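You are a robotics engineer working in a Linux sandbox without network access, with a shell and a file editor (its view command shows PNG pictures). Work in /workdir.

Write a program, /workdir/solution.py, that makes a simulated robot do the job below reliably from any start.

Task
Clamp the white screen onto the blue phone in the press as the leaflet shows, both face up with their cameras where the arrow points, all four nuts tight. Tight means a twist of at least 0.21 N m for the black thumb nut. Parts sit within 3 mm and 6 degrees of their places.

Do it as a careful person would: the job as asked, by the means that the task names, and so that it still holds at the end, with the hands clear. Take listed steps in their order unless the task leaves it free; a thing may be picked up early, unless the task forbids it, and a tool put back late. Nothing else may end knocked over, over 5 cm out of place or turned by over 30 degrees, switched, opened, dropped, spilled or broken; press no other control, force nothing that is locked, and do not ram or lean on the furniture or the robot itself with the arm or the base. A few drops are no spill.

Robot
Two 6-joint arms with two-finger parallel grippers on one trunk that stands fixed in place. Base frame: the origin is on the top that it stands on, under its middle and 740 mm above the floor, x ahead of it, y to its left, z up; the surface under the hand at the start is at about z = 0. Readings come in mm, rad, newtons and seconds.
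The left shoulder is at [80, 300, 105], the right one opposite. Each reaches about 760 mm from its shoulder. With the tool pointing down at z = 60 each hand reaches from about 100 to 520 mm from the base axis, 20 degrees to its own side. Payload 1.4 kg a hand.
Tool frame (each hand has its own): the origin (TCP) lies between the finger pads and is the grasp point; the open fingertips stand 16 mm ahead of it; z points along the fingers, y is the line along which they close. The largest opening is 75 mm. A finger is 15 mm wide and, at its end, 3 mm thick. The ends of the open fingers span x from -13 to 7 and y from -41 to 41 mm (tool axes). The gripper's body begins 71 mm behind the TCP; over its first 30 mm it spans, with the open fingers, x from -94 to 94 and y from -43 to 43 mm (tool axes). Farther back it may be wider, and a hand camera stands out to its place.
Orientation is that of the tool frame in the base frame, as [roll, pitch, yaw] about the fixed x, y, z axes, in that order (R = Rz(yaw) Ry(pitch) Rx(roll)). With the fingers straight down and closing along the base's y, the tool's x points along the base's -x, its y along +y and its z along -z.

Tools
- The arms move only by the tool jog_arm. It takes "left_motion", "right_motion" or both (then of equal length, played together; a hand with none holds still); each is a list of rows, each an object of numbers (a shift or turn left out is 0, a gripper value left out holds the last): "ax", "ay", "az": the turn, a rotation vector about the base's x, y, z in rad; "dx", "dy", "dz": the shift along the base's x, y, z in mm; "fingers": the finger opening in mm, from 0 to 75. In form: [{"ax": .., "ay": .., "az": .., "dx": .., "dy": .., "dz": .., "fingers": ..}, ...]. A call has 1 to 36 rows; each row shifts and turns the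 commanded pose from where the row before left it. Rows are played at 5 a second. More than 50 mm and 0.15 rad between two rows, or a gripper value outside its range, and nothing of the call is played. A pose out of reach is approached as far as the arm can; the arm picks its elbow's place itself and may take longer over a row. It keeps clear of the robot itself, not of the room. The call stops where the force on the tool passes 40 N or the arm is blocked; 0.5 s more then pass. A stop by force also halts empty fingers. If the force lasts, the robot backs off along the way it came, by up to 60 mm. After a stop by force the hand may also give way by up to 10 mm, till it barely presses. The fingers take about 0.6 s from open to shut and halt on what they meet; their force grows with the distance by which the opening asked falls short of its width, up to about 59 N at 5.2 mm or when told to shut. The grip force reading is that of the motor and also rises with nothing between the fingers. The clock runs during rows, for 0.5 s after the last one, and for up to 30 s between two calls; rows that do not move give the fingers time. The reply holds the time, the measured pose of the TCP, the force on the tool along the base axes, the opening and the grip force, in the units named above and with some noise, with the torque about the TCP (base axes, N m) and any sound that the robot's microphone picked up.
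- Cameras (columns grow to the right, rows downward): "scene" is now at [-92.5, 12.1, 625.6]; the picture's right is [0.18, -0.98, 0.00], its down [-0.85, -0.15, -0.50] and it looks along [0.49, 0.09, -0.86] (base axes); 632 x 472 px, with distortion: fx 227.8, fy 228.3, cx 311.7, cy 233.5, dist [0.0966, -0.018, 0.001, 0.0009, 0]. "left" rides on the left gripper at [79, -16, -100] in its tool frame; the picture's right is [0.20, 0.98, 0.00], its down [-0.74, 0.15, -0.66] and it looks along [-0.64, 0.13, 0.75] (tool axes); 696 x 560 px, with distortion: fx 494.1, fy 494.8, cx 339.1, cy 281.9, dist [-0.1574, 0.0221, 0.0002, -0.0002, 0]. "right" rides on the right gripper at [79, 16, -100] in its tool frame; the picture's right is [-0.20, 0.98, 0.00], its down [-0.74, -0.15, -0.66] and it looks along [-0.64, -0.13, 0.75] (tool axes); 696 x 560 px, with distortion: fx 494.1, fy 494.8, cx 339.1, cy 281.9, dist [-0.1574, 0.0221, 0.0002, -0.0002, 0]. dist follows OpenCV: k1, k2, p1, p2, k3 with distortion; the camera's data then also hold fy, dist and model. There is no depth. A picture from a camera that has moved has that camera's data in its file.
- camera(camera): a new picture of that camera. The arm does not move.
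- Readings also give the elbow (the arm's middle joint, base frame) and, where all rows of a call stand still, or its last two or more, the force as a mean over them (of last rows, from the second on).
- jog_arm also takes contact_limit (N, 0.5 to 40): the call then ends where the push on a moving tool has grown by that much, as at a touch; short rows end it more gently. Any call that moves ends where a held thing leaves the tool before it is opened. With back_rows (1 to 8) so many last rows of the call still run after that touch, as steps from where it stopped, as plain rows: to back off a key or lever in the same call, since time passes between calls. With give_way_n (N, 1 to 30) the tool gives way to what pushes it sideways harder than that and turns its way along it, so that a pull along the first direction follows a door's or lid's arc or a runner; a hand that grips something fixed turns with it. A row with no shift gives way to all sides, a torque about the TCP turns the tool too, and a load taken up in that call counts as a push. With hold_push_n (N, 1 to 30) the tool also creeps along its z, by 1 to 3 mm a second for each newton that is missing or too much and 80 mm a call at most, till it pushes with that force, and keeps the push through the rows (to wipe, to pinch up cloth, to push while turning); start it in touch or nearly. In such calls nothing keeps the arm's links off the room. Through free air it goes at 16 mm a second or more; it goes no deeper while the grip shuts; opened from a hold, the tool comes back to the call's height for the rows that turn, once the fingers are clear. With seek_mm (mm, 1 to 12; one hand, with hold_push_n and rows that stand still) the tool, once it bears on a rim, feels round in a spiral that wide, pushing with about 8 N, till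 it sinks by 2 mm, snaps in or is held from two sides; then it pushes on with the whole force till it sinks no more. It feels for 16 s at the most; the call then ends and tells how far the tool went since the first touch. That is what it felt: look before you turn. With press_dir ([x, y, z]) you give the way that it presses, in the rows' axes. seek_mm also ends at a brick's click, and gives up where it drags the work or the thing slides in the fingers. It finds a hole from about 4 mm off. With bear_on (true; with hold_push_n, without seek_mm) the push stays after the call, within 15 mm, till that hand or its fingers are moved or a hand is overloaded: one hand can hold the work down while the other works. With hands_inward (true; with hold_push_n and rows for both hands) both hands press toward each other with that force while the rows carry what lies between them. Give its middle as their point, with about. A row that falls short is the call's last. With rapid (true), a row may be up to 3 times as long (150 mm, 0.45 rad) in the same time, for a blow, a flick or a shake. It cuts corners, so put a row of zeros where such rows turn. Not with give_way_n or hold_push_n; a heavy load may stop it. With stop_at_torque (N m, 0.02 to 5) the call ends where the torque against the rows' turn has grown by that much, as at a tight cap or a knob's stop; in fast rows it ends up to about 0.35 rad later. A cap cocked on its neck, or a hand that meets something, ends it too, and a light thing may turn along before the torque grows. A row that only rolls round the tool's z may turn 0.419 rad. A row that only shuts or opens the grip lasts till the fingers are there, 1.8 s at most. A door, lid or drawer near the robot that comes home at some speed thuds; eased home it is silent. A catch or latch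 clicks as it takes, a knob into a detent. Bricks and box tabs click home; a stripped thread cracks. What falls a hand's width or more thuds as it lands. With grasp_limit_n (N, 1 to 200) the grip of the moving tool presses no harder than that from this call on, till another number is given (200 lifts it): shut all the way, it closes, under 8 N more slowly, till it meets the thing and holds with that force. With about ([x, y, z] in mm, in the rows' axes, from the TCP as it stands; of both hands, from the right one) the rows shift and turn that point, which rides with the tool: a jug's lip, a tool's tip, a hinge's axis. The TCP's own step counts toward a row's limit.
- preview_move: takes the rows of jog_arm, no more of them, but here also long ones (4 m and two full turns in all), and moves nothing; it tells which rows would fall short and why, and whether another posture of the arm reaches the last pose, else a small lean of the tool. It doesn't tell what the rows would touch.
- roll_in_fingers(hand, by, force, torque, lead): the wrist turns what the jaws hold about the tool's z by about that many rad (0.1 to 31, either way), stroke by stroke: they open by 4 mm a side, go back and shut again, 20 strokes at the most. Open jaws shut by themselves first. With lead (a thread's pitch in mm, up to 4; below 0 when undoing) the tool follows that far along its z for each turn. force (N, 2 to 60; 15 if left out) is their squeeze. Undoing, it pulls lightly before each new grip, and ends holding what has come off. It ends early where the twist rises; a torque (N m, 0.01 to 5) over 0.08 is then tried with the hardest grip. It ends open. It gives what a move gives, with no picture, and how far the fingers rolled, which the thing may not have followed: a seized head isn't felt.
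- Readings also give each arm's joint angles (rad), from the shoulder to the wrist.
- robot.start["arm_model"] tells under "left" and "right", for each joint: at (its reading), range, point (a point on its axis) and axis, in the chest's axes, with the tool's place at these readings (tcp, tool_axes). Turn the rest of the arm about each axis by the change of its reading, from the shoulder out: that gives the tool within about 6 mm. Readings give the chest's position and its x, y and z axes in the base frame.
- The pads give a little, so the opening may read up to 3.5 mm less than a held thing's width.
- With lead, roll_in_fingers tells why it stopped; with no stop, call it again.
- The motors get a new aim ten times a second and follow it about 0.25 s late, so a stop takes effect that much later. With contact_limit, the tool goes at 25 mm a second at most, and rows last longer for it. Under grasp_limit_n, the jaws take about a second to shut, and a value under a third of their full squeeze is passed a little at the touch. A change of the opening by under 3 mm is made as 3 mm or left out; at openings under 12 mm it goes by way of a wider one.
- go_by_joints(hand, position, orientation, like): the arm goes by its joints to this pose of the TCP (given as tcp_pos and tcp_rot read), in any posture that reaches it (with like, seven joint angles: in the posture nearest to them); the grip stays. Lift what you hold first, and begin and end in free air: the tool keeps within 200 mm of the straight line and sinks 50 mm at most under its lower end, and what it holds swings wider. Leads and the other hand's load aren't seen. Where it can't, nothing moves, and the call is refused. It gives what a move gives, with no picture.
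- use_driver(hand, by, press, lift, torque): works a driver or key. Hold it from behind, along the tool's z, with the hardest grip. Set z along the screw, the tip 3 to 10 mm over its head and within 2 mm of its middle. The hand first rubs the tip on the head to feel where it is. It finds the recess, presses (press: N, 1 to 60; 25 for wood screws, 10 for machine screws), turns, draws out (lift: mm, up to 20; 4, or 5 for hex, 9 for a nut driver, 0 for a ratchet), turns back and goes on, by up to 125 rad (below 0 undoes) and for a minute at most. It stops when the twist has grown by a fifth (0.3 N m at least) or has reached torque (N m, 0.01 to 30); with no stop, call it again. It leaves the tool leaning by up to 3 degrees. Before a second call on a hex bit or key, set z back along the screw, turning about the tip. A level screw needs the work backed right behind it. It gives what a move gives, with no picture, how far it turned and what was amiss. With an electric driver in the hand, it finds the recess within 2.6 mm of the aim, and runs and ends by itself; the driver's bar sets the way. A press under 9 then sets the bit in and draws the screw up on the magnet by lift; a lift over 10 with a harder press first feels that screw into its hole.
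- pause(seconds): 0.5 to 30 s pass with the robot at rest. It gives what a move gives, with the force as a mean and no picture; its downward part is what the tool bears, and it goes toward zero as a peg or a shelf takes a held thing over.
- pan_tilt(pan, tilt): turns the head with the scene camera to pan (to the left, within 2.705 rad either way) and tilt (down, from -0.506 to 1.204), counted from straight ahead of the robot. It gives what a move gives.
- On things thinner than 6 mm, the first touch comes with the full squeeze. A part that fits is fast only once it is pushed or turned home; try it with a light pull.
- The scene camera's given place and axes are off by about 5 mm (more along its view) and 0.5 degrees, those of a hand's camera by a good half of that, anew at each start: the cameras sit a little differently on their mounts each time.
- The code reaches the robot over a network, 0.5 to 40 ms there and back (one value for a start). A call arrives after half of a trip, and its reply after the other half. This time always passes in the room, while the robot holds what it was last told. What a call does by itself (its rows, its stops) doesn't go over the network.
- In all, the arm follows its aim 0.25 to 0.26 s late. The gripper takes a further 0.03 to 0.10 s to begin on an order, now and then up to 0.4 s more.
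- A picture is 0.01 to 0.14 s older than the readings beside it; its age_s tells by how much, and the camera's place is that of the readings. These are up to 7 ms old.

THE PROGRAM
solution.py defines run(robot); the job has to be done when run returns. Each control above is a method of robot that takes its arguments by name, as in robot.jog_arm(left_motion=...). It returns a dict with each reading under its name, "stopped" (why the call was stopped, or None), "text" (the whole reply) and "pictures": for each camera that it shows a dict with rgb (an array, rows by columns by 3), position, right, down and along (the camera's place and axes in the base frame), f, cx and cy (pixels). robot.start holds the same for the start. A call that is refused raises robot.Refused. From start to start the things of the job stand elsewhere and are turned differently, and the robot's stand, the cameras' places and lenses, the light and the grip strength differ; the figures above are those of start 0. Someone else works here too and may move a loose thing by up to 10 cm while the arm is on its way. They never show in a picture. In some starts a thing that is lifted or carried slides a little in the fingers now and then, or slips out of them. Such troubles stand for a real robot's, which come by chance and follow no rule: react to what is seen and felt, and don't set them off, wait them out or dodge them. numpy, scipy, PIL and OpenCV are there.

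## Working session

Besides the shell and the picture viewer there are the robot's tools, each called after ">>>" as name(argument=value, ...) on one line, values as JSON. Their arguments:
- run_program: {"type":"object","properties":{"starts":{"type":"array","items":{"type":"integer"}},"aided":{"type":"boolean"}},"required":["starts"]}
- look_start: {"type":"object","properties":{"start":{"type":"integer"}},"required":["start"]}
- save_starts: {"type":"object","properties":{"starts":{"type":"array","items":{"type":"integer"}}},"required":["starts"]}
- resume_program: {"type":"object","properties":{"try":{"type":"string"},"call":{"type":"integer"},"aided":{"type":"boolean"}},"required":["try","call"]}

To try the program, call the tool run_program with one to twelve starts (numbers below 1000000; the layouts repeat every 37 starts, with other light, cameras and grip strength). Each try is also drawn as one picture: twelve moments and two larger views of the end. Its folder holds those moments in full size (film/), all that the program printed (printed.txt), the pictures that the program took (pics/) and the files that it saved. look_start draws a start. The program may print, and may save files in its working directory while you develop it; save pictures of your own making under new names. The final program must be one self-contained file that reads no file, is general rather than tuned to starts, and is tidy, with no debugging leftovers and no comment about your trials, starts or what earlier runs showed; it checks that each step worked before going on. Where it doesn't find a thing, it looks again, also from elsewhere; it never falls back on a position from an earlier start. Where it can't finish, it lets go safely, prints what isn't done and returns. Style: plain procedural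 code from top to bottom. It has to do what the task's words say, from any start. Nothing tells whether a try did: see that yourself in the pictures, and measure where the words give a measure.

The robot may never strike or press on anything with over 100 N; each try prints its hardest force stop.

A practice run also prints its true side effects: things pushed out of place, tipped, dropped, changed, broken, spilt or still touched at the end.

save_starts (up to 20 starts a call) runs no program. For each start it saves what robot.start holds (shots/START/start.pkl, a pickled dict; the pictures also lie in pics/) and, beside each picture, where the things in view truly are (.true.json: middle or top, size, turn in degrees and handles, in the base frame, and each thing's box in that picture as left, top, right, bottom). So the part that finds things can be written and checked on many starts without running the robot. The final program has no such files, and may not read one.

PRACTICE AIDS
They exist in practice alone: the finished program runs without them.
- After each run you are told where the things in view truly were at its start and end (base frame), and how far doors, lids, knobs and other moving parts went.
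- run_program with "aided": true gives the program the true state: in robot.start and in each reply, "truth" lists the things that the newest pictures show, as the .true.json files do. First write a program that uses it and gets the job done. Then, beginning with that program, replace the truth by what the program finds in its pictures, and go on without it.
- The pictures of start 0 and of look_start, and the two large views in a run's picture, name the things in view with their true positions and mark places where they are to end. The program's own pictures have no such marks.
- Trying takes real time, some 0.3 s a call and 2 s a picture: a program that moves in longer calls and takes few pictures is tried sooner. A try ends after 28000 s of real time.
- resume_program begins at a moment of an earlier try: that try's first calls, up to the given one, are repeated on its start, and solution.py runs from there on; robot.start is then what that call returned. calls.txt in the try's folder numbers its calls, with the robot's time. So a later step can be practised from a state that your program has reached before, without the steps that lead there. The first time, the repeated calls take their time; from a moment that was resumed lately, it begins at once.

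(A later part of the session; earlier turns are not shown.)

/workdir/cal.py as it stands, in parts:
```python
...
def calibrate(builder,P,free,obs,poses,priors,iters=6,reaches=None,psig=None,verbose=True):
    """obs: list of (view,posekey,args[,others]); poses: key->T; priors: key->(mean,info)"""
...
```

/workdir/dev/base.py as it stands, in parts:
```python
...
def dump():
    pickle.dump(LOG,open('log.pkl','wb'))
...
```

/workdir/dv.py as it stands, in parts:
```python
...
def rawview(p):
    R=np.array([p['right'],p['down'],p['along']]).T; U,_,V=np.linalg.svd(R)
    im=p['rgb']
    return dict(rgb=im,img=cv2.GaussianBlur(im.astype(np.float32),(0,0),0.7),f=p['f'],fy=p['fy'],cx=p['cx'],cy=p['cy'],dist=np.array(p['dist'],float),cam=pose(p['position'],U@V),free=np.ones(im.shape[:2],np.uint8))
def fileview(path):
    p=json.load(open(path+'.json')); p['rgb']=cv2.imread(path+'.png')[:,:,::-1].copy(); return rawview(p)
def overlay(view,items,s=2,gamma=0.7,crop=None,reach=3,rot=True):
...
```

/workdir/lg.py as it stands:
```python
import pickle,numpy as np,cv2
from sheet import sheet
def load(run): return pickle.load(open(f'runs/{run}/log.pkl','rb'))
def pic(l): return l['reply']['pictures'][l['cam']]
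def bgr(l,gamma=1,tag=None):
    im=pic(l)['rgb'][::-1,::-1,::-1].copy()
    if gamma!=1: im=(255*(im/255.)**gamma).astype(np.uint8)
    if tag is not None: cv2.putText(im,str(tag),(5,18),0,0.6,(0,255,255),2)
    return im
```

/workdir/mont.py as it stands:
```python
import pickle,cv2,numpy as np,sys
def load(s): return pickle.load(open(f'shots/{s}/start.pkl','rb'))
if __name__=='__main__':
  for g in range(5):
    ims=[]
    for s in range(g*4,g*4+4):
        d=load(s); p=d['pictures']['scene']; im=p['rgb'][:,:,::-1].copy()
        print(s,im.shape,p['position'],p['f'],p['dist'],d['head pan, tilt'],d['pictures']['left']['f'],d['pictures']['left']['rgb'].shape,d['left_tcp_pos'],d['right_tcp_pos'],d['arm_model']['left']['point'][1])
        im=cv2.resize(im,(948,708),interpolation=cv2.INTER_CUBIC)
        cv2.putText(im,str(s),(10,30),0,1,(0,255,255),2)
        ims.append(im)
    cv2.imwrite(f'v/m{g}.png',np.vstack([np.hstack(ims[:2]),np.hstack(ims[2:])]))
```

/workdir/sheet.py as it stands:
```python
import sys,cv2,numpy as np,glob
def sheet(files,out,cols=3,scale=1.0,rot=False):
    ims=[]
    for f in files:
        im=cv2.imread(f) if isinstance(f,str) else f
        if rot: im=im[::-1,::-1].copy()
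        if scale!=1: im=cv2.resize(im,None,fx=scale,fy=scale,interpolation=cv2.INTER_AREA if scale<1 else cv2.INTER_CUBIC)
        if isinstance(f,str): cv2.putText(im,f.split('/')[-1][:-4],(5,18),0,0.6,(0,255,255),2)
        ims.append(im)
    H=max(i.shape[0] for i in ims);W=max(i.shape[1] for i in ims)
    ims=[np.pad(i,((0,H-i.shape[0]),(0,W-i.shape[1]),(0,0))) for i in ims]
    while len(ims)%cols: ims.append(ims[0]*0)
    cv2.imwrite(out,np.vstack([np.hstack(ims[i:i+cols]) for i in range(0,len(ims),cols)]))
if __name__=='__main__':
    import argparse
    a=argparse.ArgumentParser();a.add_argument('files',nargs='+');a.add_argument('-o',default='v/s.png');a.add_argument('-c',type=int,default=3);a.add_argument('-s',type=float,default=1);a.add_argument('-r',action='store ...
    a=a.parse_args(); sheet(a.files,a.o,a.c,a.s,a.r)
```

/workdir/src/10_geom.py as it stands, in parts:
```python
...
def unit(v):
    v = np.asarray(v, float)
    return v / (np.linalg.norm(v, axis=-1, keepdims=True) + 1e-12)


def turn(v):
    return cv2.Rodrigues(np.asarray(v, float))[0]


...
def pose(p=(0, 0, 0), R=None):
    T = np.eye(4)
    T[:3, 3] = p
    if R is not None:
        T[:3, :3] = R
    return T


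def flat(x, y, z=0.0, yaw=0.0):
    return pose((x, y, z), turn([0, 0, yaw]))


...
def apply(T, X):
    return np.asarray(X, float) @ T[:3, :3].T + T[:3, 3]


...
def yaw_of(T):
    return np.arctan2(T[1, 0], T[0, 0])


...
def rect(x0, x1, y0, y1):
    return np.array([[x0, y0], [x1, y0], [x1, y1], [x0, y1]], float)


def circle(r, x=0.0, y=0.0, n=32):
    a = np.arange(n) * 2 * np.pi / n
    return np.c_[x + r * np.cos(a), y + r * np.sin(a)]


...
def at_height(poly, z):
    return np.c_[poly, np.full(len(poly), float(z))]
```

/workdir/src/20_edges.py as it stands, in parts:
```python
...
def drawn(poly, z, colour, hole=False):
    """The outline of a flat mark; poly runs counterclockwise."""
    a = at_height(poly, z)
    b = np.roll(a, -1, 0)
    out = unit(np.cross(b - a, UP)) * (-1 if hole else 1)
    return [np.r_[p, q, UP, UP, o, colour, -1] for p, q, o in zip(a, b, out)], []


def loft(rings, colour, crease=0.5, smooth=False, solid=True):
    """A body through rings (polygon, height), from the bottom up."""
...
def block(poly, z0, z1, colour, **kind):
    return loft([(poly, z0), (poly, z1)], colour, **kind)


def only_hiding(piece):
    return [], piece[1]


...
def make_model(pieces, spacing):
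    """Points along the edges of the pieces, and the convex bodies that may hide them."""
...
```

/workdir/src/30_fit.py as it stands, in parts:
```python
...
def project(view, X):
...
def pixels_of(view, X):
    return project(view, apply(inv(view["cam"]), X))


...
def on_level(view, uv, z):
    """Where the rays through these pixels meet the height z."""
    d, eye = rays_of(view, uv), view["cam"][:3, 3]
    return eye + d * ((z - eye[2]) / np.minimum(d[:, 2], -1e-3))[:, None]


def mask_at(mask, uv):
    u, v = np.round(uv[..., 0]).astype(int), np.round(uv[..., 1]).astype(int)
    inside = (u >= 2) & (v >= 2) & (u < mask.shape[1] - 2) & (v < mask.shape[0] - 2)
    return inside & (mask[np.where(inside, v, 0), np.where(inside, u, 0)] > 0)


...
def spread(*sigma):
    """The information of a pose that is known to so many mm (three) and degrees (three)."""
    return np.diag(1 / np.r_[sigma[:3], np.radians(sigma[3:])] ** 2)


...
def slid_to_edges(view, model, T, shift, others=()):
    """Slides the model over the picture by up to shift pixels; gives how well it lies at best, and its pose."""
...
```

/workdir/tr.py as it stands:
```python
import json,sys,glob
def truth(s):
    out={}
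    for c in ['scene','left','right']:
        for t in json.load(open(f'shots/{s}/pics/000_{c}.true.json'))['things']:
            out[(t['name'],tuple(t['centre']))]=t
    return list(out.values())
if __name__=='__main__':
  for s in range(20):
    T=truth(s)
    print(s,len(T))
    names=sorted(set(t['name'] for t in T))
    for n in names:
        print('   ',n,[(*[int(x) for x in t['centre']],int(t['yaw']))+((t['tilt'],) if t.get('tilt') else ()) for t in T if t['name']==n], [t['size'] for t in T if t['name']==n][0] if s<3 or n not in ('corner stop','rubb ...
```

View /workdir/v/s.png

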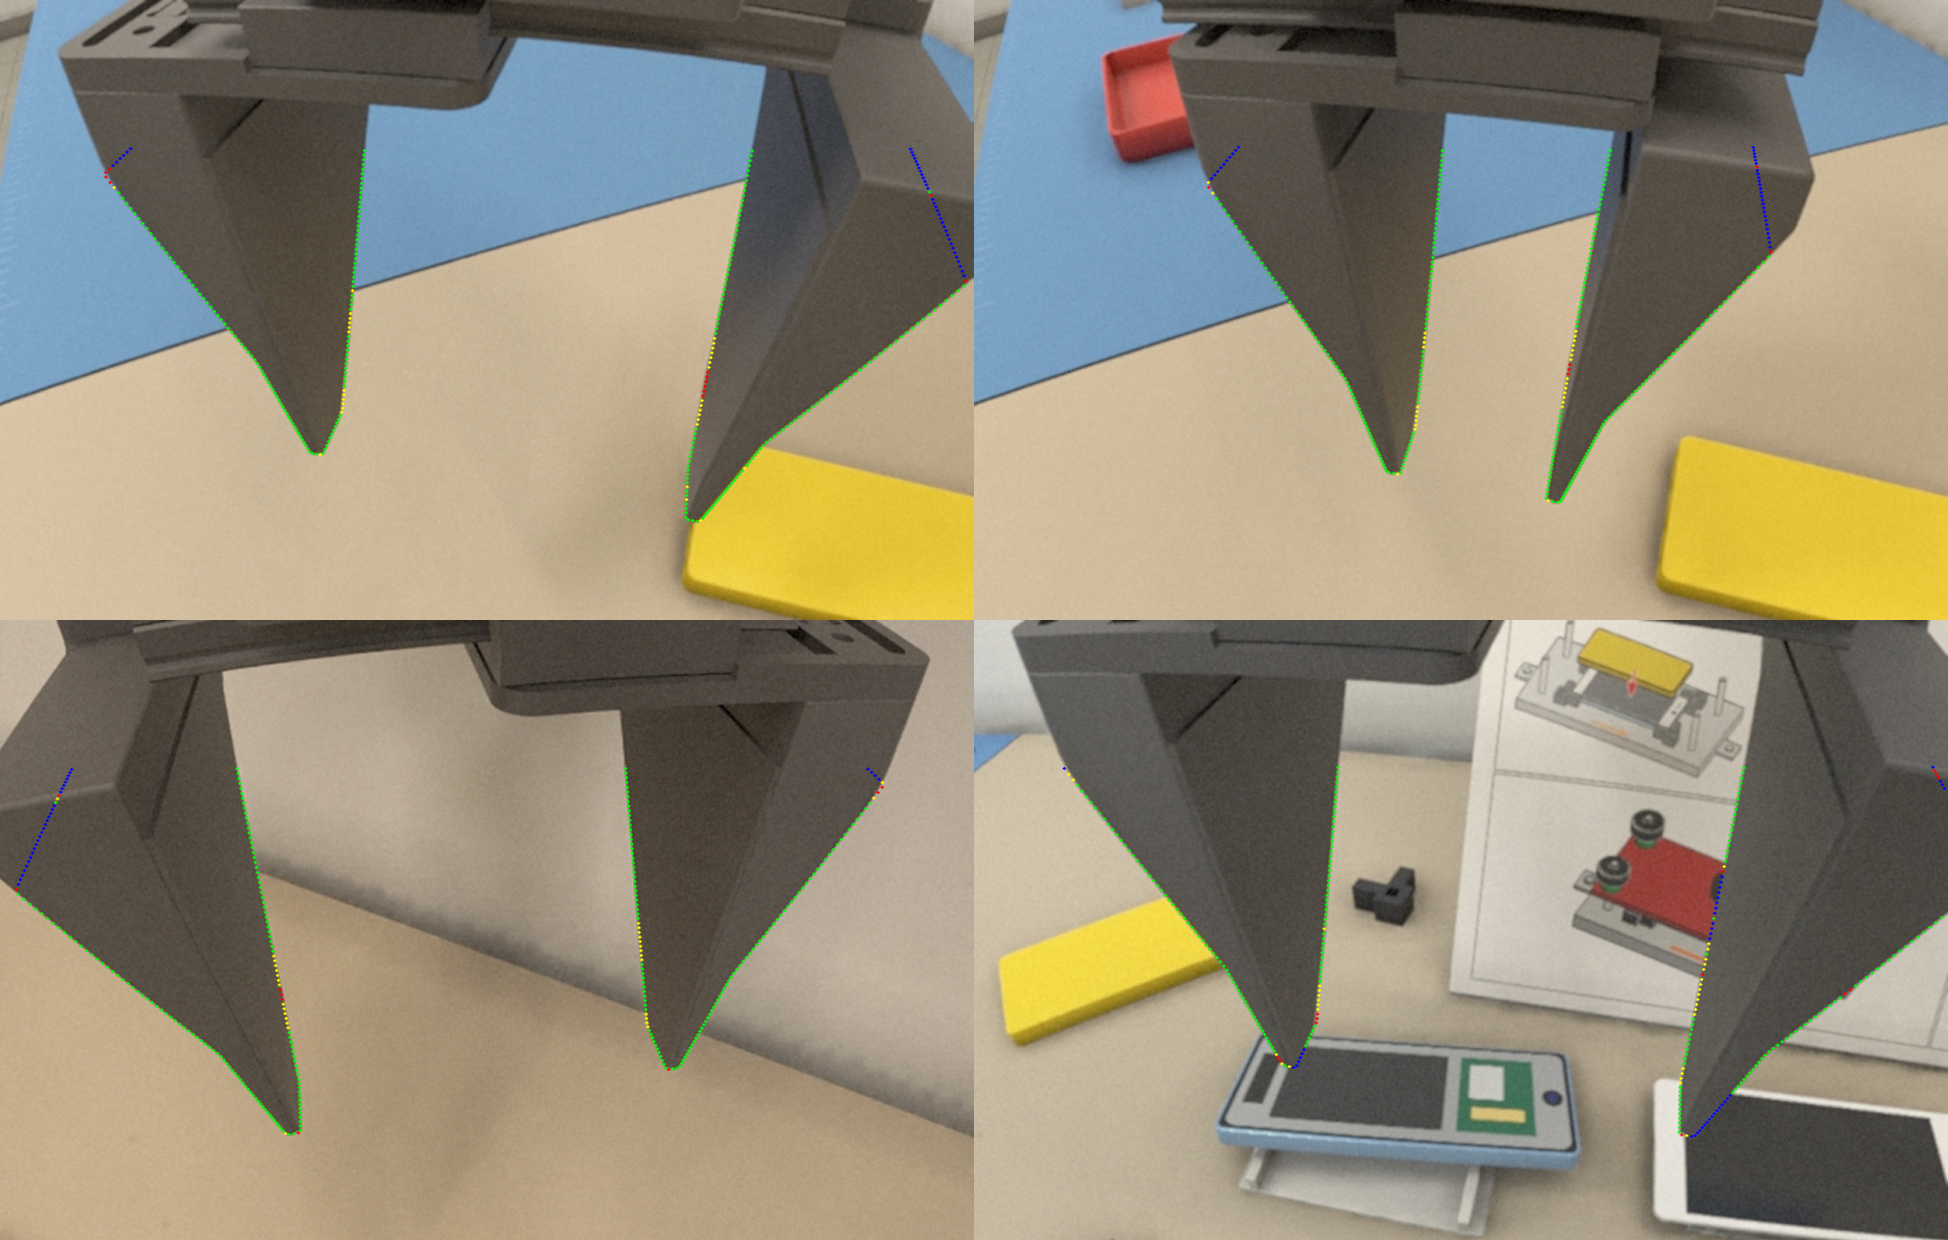

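```bash
cd /workdir; cat > src/25_hand.py <<'E'
# ---------------------------------------------------------------- the gripper (tool frame)

# Sections of a finger: z, back x, front x, and its inner and outer face, counted from the opening.
FINGER = [(-66, -72, 7, 3.3, 26), (-53, -67.6, 5.8, 3.55, 25.2), (-10.8, -29.9, 5.8, 0.87, 7.6),
          (16.1, -6.6, 5.8, 0.03, 2.8)]


def finger_rings(gap, side):
    return [(rect(back, front, *sorted((side * (gap / 2 + a), side * (gap / 2 + b)))), z)
            for z, back, front, a, b in FINGER]


def finger_model(gap):
    pieces = []
    for side in (1, -1):
        rings = finger_rings(gap, side)
        pieces.append(loft(rings[1:], DARK, crease=0, solid=False))
        pieces += [only_hiding(loft(rings[k:k + 2], DARK)) for k in range(3)]
    return make_model(pieces, 1.0)


def free_of_gripper(view, mount, gap):
    free = np.ones(view["img"].shape[:2], np.uint8)
    for side in (1, -1):
        rings = [at_height(*ring) for ring in finger_rings(gap, side)]
        for a, b in zip(rings, rings[1:]):
            X = np.vstack([a + (b - a) * t for t in np.linspace(0, 1, 4)])
            for k in range(0, 12, 4):
                hull = cv2.convexHull(np.round(project(view, apply(inv(mount), X[k:k + 8]))).astype(np.int32))
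                cv2.fillConvexPoly(free, hull, 0)
    rail = project(view, apply(inv(mount), [(7, y, -58) for y in np.linspace(-75, 75, 9)]))
    cv2.fillPoly(free, [np.round(np.vstack([rail, rail[::-1] + (0, 600)])).astype(np.int32)], 0)
    return cv2.erode(free, np.ones((3, 3), np.uint8))


def nominal_mount(hand):
    s = 1 if hand == "left" else -1
    right, along = unit([0.203 * s, 0.979, 0]), unit([-0.643, 0.133 * s, 0.754])
    right = unit(right - along * (right @ along))
    return pose((78.7, -16.45 * s, -99.4), np.c_[right, np.cross(along, right), along])

E
cat >> dv.py <<'E'
def mount_fit(views,h,gaps):
    M=nominal_mount(h); T=None
    c=M[:3,3]; A=np.eye(6); A[:3,3:]=-np.array([[0,-c[2],c[1]],[c[2],0,-c[0]],[-c[1],c[0],0]])
    info=A.T@spread(2.5,2.5,3.5,0.25,0.25,0.25)@A; mean=np.eye(4)
    for v,g in zip(views,gaps):
        v=dict(v); v['cam']=M; v['free']=np.ones_like(v['free']); v['free'][440:]=0
        m=finger_model(g)
        if T is None:
            sc,T=slid_to_edges(v,m,np.eye(4),28); T=fit(v,m,T,info,(12,8,6,4),mean=mean)['T']
        r=fit(v,m,T,info,(3,2,2),mean=mean); T=mean=r['T']; info=info+r['info']
    return inv(T)@M
def toolpose(last,h): return pose(last[h+'_tcp_pos'],Rotation.from_euler('xyz',last[h+'_tcp_rot']).as_matrix())
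E
cat > calp.py <<'E'
from cal import *
from lg import load,pic
import mont
P=dict(L=120.,W=60.,H=14.8,b=0.7,px=99.,py=35.5,pr=4.,pH=68.,pc=1.,pch=1.,nx=71.3,ny=37.3,nr=2.5,nH=26.5,nt=1.7,nc=2.,tip=40.4,tail=-40.,tw=6.,hx=18.6,hw=14.4,sx=25.3,sy=-52.2,st=-25.,sw=2.5,shx=11.,shw=6.,ex=140.,ew=12.,eH=3.)
def arrow(tail,head,tip,w,hw,y): return np.array([[tail,-w],[head,-w],[head,-hw],[tip,0],[head,hw],[head,w],[tail,w]])+[0,y]
def builder(P):
    globals().update({'_'+k:v for k,v in P.items()})
    pcs=[loft([(rect(-_L,_L,-_W,_W),0),(rect(-_L,_L,-_W,_W),_H-_b),(rect(_b-_L,_L-_b,_b-_W,_W-_b),_H)],ANY,crease=0)]
    pcs+=[drawn(arrow(_tail,_hx,_tip,_tw,_hw,0),_H,ORANGE),drawn(arrow(_st,_shx,_sx,_sw,_shw,_sy),_H,ORANGE)]
    for a in (1,-1):
        pcs.append(block(rect(*sorted((a*_L,a*_ex)),-_ew,_ew),0,_eH,ANY,crease=0))
        for c in (1,-1):
            pcs.append(loft([(circle(_pr,a*_px,c*_py,24),_H),(circle(_pr,a*_px,c*_py,24),_pH-_pch),(circle(_pr-_pc,a*_px,c*_py,24),_pH)],ANY,crease=0,smooth=True))
            q=lambda r: rect(-r,r,-r,r)+[a*_nx,c*_ny]
            pcs.append(loft([(q(_nr),_H),(q(_nr),_nH-_nc),(q(_nt),_nH)],ANY,crease=0.5))
    return make_model(pcs,1.5)
if __name__=='__main__':
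    L=load('008_start0')
    M={}
    for h in ('left','right'):
        ls=[l for l in L if l['name']=='fing' and l['cam']==h][:5]
        M[h]=mount_fit([rawview(pic(l)) for l in ls],h,[l['last'][h+'_finger_gap'] for l in ls])
    pickle.dump(M,open('mount0.pkl','wb'))
    keys,x=pickle.load(open('ba0.pkl','rb'))
    obs=[];poses={};priors={}
    Tp=flat(x[16],x[17],0,x[18])
    for i,k in enumerate(keys):
        v=fileview('runs/006_start0/pics/'+k); dx=x[19+6*i:25+6*i]
        v['cam']=pose(v['cam'][:3,3]+dx[:3],turn(dx[3:])@v['cam'][:3,:3])
        v['free']=free_of_gripper(v,M[k.split('_')[1]],75.1)
        r=fit(v,builder(P),Tp,spread(5,5,5,2,2,2),(8,6,4))
        obs.append((v,k,()));poses[k]=r['T'];priors[k]=(r['T'],spread(50,50,50,20,20,20))
    P=calibrate(builder,P,list(P),obs,poses,priors,iters=8,reaches=[6,5,4,3,3,2,2,2],psig=dict(L=0.001))
    pickle.dump((P,obs,poses),open('calp.pkl','wb'))
    sheet([overlay(obs[i][0],[(builder(P),poses[obs[i][1]])],s=1.5,gamma=1)[250:] for i in (2,3,6,8)],'v/s.png',2)
E
python3 calp.py
```

```text
it 0 rms 0.674 frac 0.68
it 1 rms 0.491 frac 0.73
it 2 rms 0.391 frac 0.74
it 3 rms 0.312 frac 0.72
it 4 rms 0.301 frac 0.73
it 5 rms 0.233 frac 0.66
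it 6 rms 0.229 frac 0.67
it 7 rms 0.226 frac 0.67
L=120.00(0.00) W=59.88(0.03) H=14.02(0.20) b=1.42(0.08) px=98.24(0.05) py=35.15(0.03) pr=3.87(0.02) pH=67.90(0.42) pc=0.83(0.30) pch=1.50(0.39) nx=70.66(0.04) ny=37.04(0.03) nr=3.04(0.02) nH=25.86(0.23) nt=1.71(0.05) nc=1.75(0.15) tip=40.20(0.11) tail=-39.94(0.07) tw=6.13(0.02) hx=17.73(0.06) hw=15.07(0.09) sx=25.08(0.27) sy=-52.09(0.03) st=-24.93(0.12) sw=2.40(0.03) shx=11.04(0.11) shw=5.96(0.12) ex=139.68(0.15) ew=11.26(0.07) eH=3.37(0.33)
```

View /workdir/v/s.png

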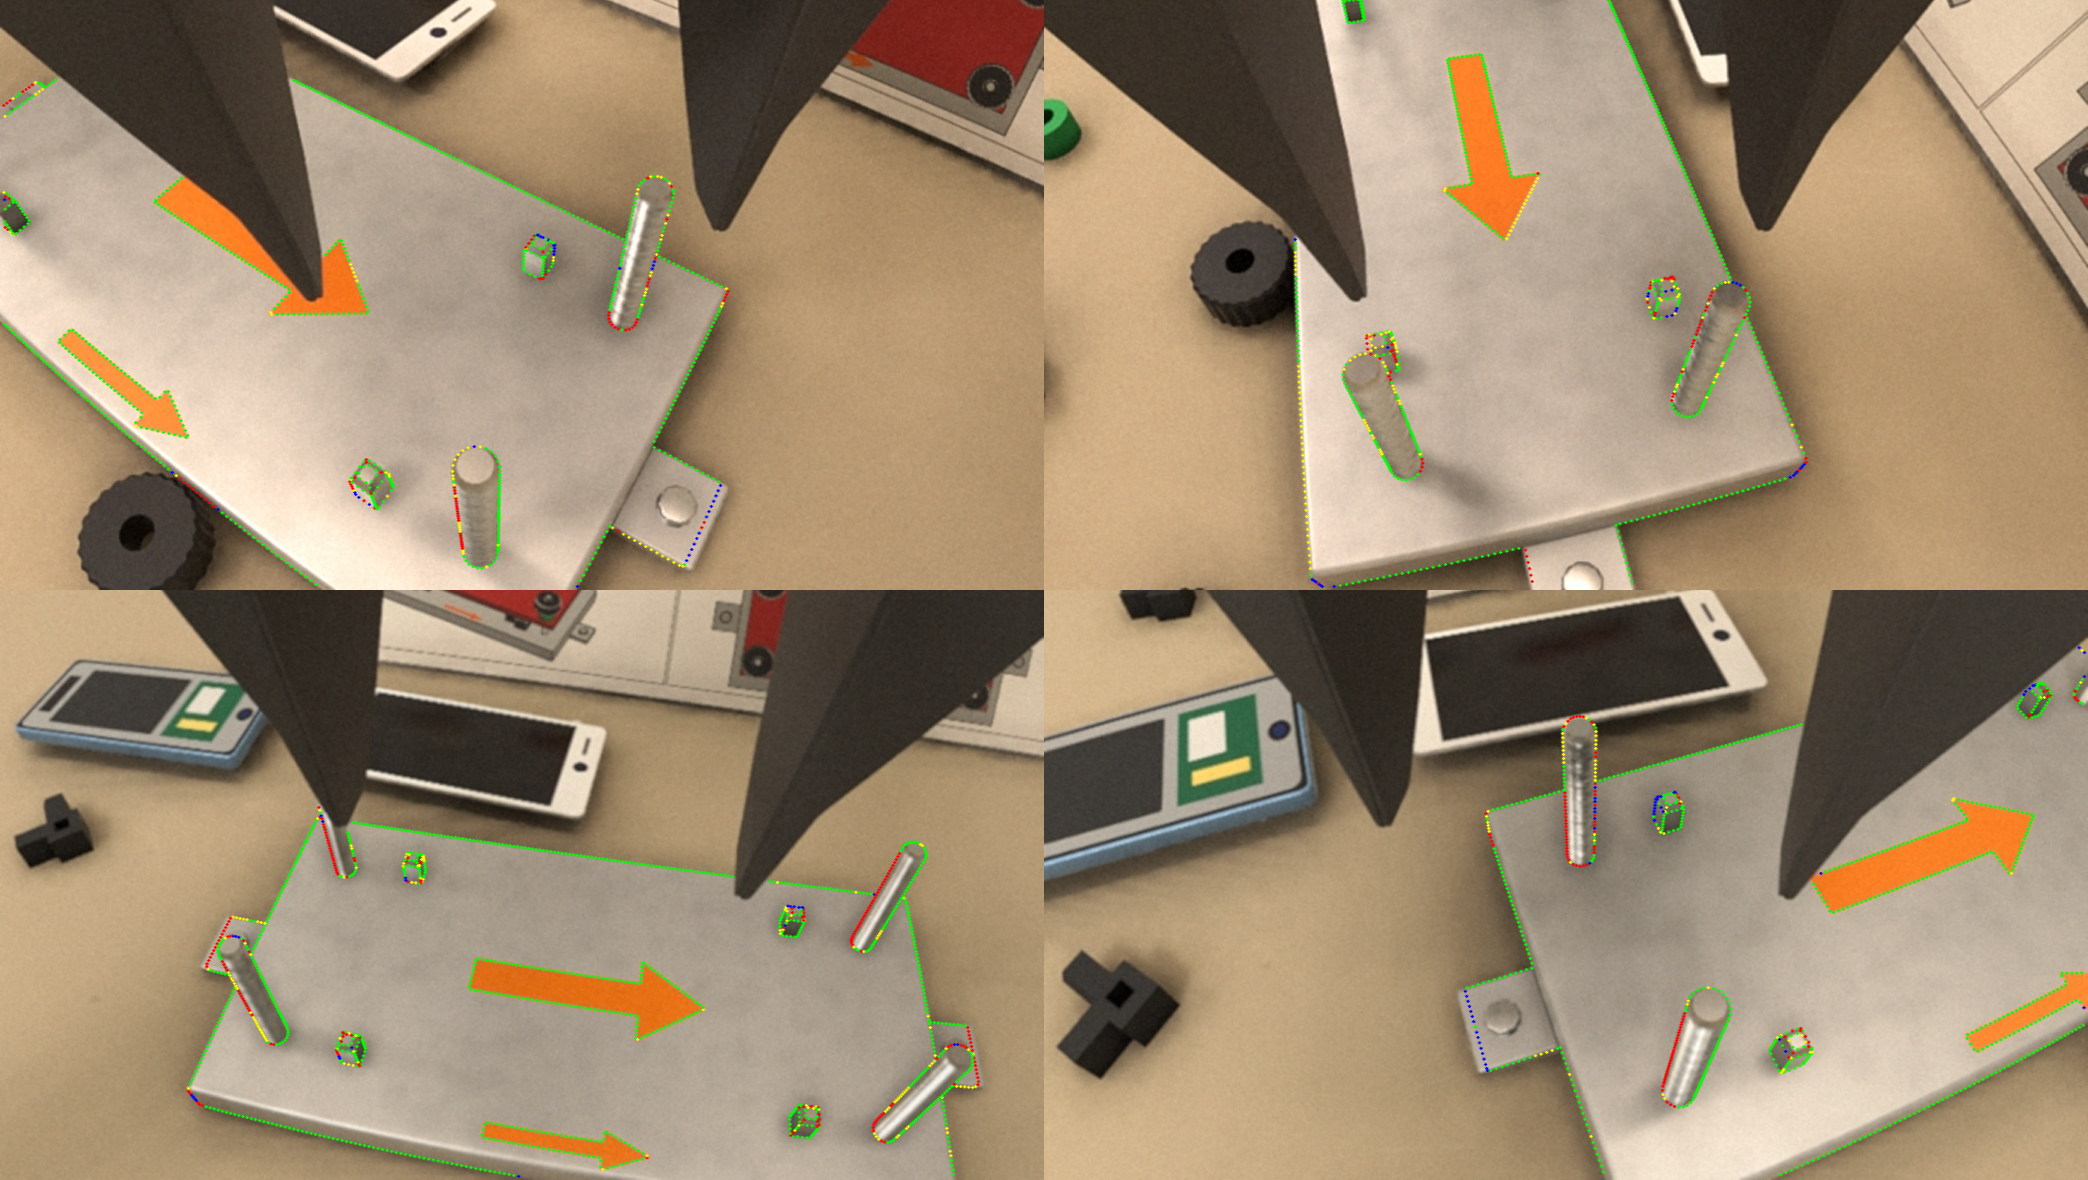

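```bash
cd /workdir; cat > t4.py <<'E'
from dv import *
import mont
from tr import truth
from lg import load,pic
out={}
for s in range(39):
    d=mont.load(s); v=rawview(d['pictures']['scene']); T=json.load(open(f'shots/{s}/pics/000_scene.true.json'))['things']
    G=np.array([(x,y,0) for x in range(80,300,10) for y in range(-180,180,10)],float)
    uv=np.round(pixels_of(v,G)).astype(int); tab=np.median(v['img'][uv[:,1],uv[:,0]],0)
    out.setdefault('table',[]).append(tab)
    for t in T:
        c=np.array(t['centre']); c[2]=t['foot_top_z'][1]
        if 'plate' in t['name']: c=c+turn([0,0,np.radians(t['yaw'])])@[60,0,-28]
        u=np.round(pixels_of(v,c)).astype(int)
        if not(5<u[0]<626 and 5<u[1]<466): continue
        w=v['img'][u[1]-3:u[1]+4,u[0]-3:u[0]+4].reshape(-1,3)/tab
        if 'spring' in t['name']: x=w[np.argmax(w[:,1]-w[:,0])]
        elif 'black' in t['name'] or 'stop' in t['name']: x=w[np.argsort(w.sum(1))[5]]
        else: x=np.median(w,0)
        out.setdefault(t['name'],[]).append(x)
for k,a in out.items(): print(k,*np.percentile(a,[0,10,50,90,100],axis=0))
L=load('008_start0')
for l in L[23:]:
    im=pic(l)['rgb']; print(l['cam'],l['name'],np.median(im[400:430,560:580].reshape(-1,3),0) if l['cam']=='left' else np.median(im[400:430,110:130].reshape(-1,3),0),np.median(im.reshape(-1,3),0),im.reshape(-1,3).mean(0))
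E
python3 t4.py
```

```text
table [121.   101.62  74.54] [141.8  131.13 102.51] [158.32 143.11 115.99] [175.87 163.67 137.49] [197.1  173.79 143.06]
corner stop [0.1  0.12 0.1 ] [0.15 0.15 0.17] [0.21 0.21 0.23] [0.26 0.28 0.31] [1.11 1.23 1.51]
blue phone body [0.26 0.28 0.33] [0.27 0.29 0.35] [0.3  0.32 0.39] [0.34 0.37 0.44] [0.43 0.49 0.6 ]
white screen [0.05 0.05 0.08] [0.15 0.17 0.2 ] [0.22 0.24 0.27] [0.25 0.27 0.31] [0.47 0.51 0.59]
yellow foam pad [0.54 0.58 0.24] [1.14 1.09 0.28] [1.36 1.29 0.33] [1.45 1.37 0.87] [1.55 1.47 1.67]
red press plate [0.34 0.24 0.24] [0.5  0.25 0.26] [0.83 0.27 0.29] [0.97 0.33 0.37] [1.1  1.19 1.43]
rubber spring [0.11 0.38 0.25] [0.19 0.61 0.37] [0.27 0.73 0.49] [0.35 0.86 0.61] [0.71 0.96 0.87]
black thumb nut [0.09 0.08 0.08] [0.13 0.14 0.15] [0.17 0.17 0.2 ] [0.23 0.25 0.28] [1.02 1.1  1.27]
leaflet [0.66 0.71 0.81] [0.89 0.95 1.08] [0.99 1.06 1.21] [1.19 1.28 1.47] [1.28 1.36 1.57]
right plate [53. 47. 40.] [156. 122.  90.] [137.13 103.72  81.24]
right plate [52. 46. 38.] [162. 114.  88.] [143.94 105.73  82.2 ]
right plate [68. 60. 52.] [170. 124.  92.] [147.26 108.56  84.69]
right plate [47. 39. 31.] [152. 114.  85.] [133.52 100.23  79.27]
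right plate [43. 37. 29.] [138.  76.  60.] [129.5   82.    64.37]
left phone [57. 51. 44.] [117. 101.  78.] [104.41  92.09  73.36]
left phone [62. 56. 48.] [125. 107.  82.] [114.42 100.78  81.03]
left phone [50. 44. 36.] [142. 125.  98.] [121.88 108.36  86.29]
left phone [57. 49. 37.] [145. 126. 102.] [129.48 114.84  94.57]
left phone [54. 47. 39.] [138. 118.  94.] [122.9  108.16  88.87]
left screen [56. 51. 45.] [114.  97.  74.] [110.23  97.1   79.98]
left screen [57. 52. 45.] [119.  83.  62.] [109.39  91.02  75.66]
left screen [52. 47. 40.] [118. 100.  77.] [112.89  98.2   79.87]
left screen [49. 44. 36.] [138. 112.  88.] [124.43 108.05  90.2 ]
left pad [57. 51. 44.] [163. 141. 100.] [141.21 123.37  85.13]
left pad [66.  61.  56.5] [176. 151. 107.] [151.25 129.93  88.49]
left pad [47. 40. 31.] [160. 138. 104.] [132.8  118.5   88.42]
```

```bash
cd /workdir; cat > src/27_parts.py <<'E'
# ---------------------------------------------------------------- the parts (own frames: on their foot, z up)

SLAB_TOP, PIN_TOP, POST_TOP = 14.0, 26.0, 68.0
CORNERS = [(1, 1), (1, -1), (-1, -1), (-1, 1)]
POSTS = np.array(CORNERS) * (98.0, 35.0)
PINS = np.array(CORNERS) * (70.5, 37.0)


def arrow(tail, head, tip, shaft, wide, y):
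    return np.array([[tail, -shaft], [head, -shaft], [head, -wide], [tip, 0], [head, wide], [head, shaft],
                     [tail, shaft]]) + (0, y)


def press_model():
    """x runs along the arrow."""
    slab = rect(-119.9, 119.9, -59.9, 59.9)
    pieces = [loft([(slab, 0), (slab, 12.6), (rect(-118.5, 118.5, -58.5, 58.5), SLAB_TOP)], ANY, crease=0),
              drawn(arrow(-40, 17.8, 40, 6.05, 15, 0), SLAB_TOP, ORANGE),
              drawn(arrow(-25, 11, 25, 2.4, 6, -52), SLAB_TOP, ORANGE)]
    pieces += [only_hiding(block(rect(*ends, -12, 12), 0, 5, ANY)) for ends in ((-143, -120), (120, 143))]
    for post, pin in zip(POSTS, PINS):
        rod, square = circle(3.9, *post, 24), rect(-3, 3, -3, 3) + pin
        pieces.append(loft([(rod, SLAB_TOP), (rod, 66.5), (circle(3.1, *post, 24), POST_TOP)], ANY, crease=0, smooth=True))
        pieces.append(loft([(square, SLAB_TOP), (square, 24.2), (rect(-1.7, 1.7, -1.7, 1.7) + pin, PIN_TOP)], ANY))
    return make_model(pieces, 1.5)

E
cat > src/35_colour.py <<'E'
# ---------------------------------------------------------------- colours (the table top is scaled to a grey of 150)


def coloured(view, name):
    r, g, b = np.moveaxis(view["img"] + 4, 2, 0)
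    if name == "dark":
        light = (r + g + b) / 3
        size = 2 * int(view["f"] ** 2 / 5000 + 4) + 1
        around = cv2.morphologyEx(light * view["free"], cv2.MORPH_CLOSE, np.ones((size, size), np.uint8))
        mask = (light < np.clip(0.55 * around, 45, 85)) & (r < 1.35 * g) & (g < 1.35 * r + 3)
    else:
        mask = {"green": (g > 1.45 * r) & (g > 1.1 * b) & (g > 28), "red": (r > 1.9 * g) & (g < 1.5 * b) & (r > 45),
                "orange": (r > 1.3 * g) & (g > 1.5 * b), "yellow": (g > 1.8 * b) & (r < 1.3 * g) & (g > 70)}[name]
    return (mask * view["free"]).astype(np.uint8)


def blobs(view, mask, z, least, most):
    """Patches of a mask that cover so many square mm at the height z: their middle, area, long way and size."""
    count, labels, stats, _ = cv2.connectedComponentsWithStats(mask)
    found = []
    for k in range(1, count):
        if stats[k, 4] < 4:
            continue
        uv = np.argwhere(labels == k)[:, ::-1].astype(float)
        uv = uv[::1 + len(uv) // 3000]
        X, du, dv = [on_level(view, uv + d, z)[:, :2] for d in ((0, 0), (1, 0), (0, 1))]
        du, dv = du - X, dv - X
        cell = np.abs(du[:, 0] * dv[:, 1] - du[:, 1] * dv[:, 0]) + 1e-9
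        area = cell.mean() * stats[k, 4]
        if least < area < most and np.abs(X).max() < 1200:
            middle = np.average(X, 0, cell)
            sizes, ways = np.linalg.eigh(np.cov(X.T, aweights=cell))
            found.append(dict(at=middle, area=area, yaw=np.arctan2(ways[1, 1], ways[0, 1]),
                              size=np.sqrt(12 * np.maximum(sizes[::-1], 0)), pixel=uv.mean(0), points=X))
    return found


def table_colour(view):
    grid = [(x, y, 0) for x in range(90, 420, 10) for y in range(-230, 231, 10)]
    uv = pixels_of(view, grid)
    ahead = apply(inv(view["cam"]), grid)[:, 2] > 50
    u, v = np.round(uv[ahead & mask_at(view["free"], uv)]).astype(int).T
    colours = view["img"][v, u]
    colours = colours[colours.sum(1) > 0.6 * np.percentile(colours.sum(1), 80)]
    tint = colours / colours.sum(1, keepdims=True)
    crowd = (np.linalg.norm(tint[::5, None] - tint, axis=2) < 0.012)
    warm = np.argsort(tint[::5, 0] - tint[::5, 2]).argsort() / len(crowd)
    return np.median(colours[crowd[np.argmax(crowd.sum(1) * (0.2 + warm))]], 0)


def best_fit(view, model, guesses, prior, shift, reaches, others=(), keep=3):
    """Tries the guessed poses and gives the fit that matches best."""
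    slid = [(*slid_to_edges(view, model, T, shift, others), T) for T in guesses]
    slid.sort(key=lambda s: -s[0])
    fits = [fit(view, model, T, prior, reaches, others, mean) for _, T, mean in slid[:keep]]
    return max(fits, key=lambda f: f["match"], default=dict(T=None, match=0.0, length=0.0))


def find_press(view):
    guesses = [flat(*b["at"], 0, b["yaw"] + a) for b in blobs(view, coloured(view, "orange"), SLAB_TOP, 500, 2500)
               for a in (0, np.pi)]
    return best_fit(view, PRESS, guesses, spread(20, 20, 3, 0.5, 0.5, 10), 4, (5, 4, 3, 2, 2), keep=4)


PRESS = press_model()
E
cat >> dv.py <<'E'
def balanced(v,tab=None):
    tab=table_colour(v) if tab is None else tab
    v['img']=(v['img']*(150/tab)).astype(np.float32); v['tab']=tab; return v
E
cat > t5.py <<'E'
from dv import *
import mont
out={}
for s in range(39):
    d=mont.load(s); v=balanced(rawview(d['pictures']['scene'])); t=time.time()
    r=find_press(v); out[s]=r['T']
    print(s,r['T'][:3,3],'yaw %.1f match %.2f len %d t %.2f'%(np.degrees(yaw_of(r['T'])),r['match'],r['length'],time.time()-t))
pickle.dump(out,open('press.pkl','wb'))
E
python3 t5.py
```

```text
0 [338.69 877.36   0.23] yaw 79.7 match 0.10 len 55 t 0.10Traceback (most recent call last):
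  File "/workdir/t5.py", line 7, in <module>
    print(s,r['T'][:3,3],'yaw %.1f match %.2f len %d t %.2f'%(np.degrees(yaw_of(r['T'])),r['match'],r['length'],time.time()-t))
            ~~~~~~^^^^^^
TypeError: 'NoneType' object is not subscriptable
```

```bash
cd /workdir; cat > t5b.py <<'E'
from dv import *
import mont
for s in range(4):
    d=mont.load(s); v=balanced(rawview(d['pictures']['scene'])); print(v['tab'])
    for b in blobs(v,coloured(v,'orange'),14,50,5000): print('  ',b['at'],int(b['area']),b['size'],b['pixel'])
    u=[(331,218),(329,207),(321,228),(324,208)][s]; print(v['img'][u[1]-2:u[1]+3,u[0]])
E
python3 t5b.py
```

```text
[159.47 135.05 105.78]
   [338.06 871.32] 1321 [52.28 25.09] [ 82.   176.53]
   [326.93   0.43] 160 [13.23 12.82] [338.31 218.46]
[[194.99 142.62 120.88]
 [200.73 130.98  88.17]
 [200.49 137.26 100.42]
 [192.13 153.88 143.74]
 [176.47 165.44 179.56]]
[196.74 172.51 138.64]
   [325.7 -82.5] 490 [68.47  8.92] [330.78 205.68]
[[184.86 128.54  78.52]
 [186.73 125.22  71.57]
 [184.06 133.99  97.24]
 [177.72 150.2  142.28]
 [164.55 158.19 173.3 ]]
[147.13 138.12 120.89]
   [326.54 850.2 ] 1279 [45.52 27.31] [ 46.03 207.46]
   [328.4    8.91] 449 [62.39  8.03] [322.87 227.69]
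[[197.05 150.08 129.76]
 [205.07 131.69  83.51]
 [205.58 129.01  76.45]
 [198.02 144.08 114.77]
 [185.72 164.83 167.79]]
[176.2  153.27 115.45]
   [326.12 -24.66] 608 [66.16  9.77] [324.55 208.01]
[[188.86 147.34 127.87]
 [199.02 133.5   84.85]
 [202.73 128.    66.92]
 [198.2  133.54  83.52]
 [187.61 147.66 125.53]]
```

```bash
cd /workdir; sed -i 's/"orange": (r > 1.3 \* g) \& (g > 1.5 \* b)/"orange": (r > 1.2 * g) \& (g > 1.2 * b)/; s/SLAB_TOP, 500, 2500/SLAB_TOP, 300, 2500/' src/35_colour.py; python3 t5.py
```

```text
0 [328.6   22.73  -1.22] yaw -90.0 match 0.68 len 324 t 0.18
1 [325.95 -80.45  -0.37] yaw -89.4 match 0.68 len 416 t 0.09
2 [329.5   13.6   -0.89] yaw -88.9 match 0.68 len 336 t 0.16
3 [326.63 -22.88  -1.84] yaw -89.3 match 0.76 len 486 t 0.09
4 [ 362.46 -102.25   -0.46] yaw -44.7 match 0.72 len 369 t 0.09
5 [330.01 131.16  -0.39] yaw -90.3 match 0.67 len 343 t 0.17
6 [329.03  69.8   -1.17] yaw -90.7 match 0.69 len 326 t 0.17
7 [327.63 124.43  -0.55] yaw -91.8 match 0.70 len 334 t 0.17
8 [323.98 -71.71  -0.31] yaw -90.0 match 0.72 len 402 t 0.09
9 [334.6  -77.31  -0.81] yaw -90.1 match 0.67 len 419 t 0.09
10 [ 367.56 -100.4    -0.06] yaw -44.8 match 0.70 len 332 t 0.09
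11 [319.   120.98  -0.26] yaw -87.0 match 0.67 len 356 t 0.17
12 [332.89 -80.42  -0.49] yaw -91.3 match 0.67 len 353 t 0.09
13 [326.44 -80.73   2.04] yaw -90.6 match 0.65 len 415 t 0.17
14 [371.84 -97.48  -1.2 ] yaw -45.6 match 0.77 len 379 t 0.09
15 [327.22 -80.88  -0.77] yaw -91.2 match 0.67 len 309 t 0.17
16 [329.39 -78.21   0.09] yaw -90.1 match 0.67 len 340 t 0.09
17 [ 325.22 -178.64   -0.66] yaw -89.9 match 0.77 len 447 t 0.16
18 [329.    22.63   0.76] yaw -90.1 match 0.68 len 426 t 0.09
19 [ 370.04 -105.36   -2.25] yaw 134.5 match 0.71 len 412 t 0.09
20 [ 362.24 -113.61   -1.39] yaw -46.2 match 0.69 len 397 t 0.09
21 [325.4  -81.14   0.92] yaw -90.3 match 0.67 len 443 t 0.09
22 [322.93 117.19   1.58] yaw -90.6 match 0.70 len 434 t 0.17
23 [ 333.82 -180.74   -0.7 ] yaw -90.3 match 0.72 len 345 t 0.16
24 [ 323.2  -179.11   -1.52] yaw -89.7 match 0.82 len 471 t 0.09
25 [334.14 -74.45   0.16] yaw -90.0 match 0.64 len 316 t 0.18
26 [ 329.56 -182.81   -1.16] yaw -90.2 match 0.69 len 324 t 0.09
27 [333.4  -78.98   1.42] yaw -90.9 match 0.64 len 419 t 0.09
28 [329.9  -65.82   1.01] yaw -90.5 match 0.68 len 368 t 0.17
29 [281.33  71.55  -0.38] yaw 89.6 match 0.72 len 355 t 0.18
30 [331.72  22.4    0.22] yaw -90.6 match 0.69 len 364 t 0.17
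31 [340.16 120.71  -0.72] yaw -90.9 match 0.74 len 398 t 0.17
32 [335.48 -74.96  -0.66] yaw -91.0 match 0.67 len 326 t 0.16
33 [326.75 130.59   0.5 ] yaw -89.7 match 0.64 len 376 t 0.16
34 [318.66 121.35  -0.67] yaw -90.7 match 0.58 len 286 t 0.17
35 [328.64 -84.32   1.33] yaw -89.8 match 0.69 len 445 t 0.09
36 [330.85  19.62   0.39] yaw -89.8 match 0.71 len 401 t 0.17
37 [323.93  28.94  -0.84] yaw -91.0 match 0.72 len 430 t 0.09
38 [314.45 -80.26  -1.84] yaw -89.7 match 0.72 len 475 t 0.17
```

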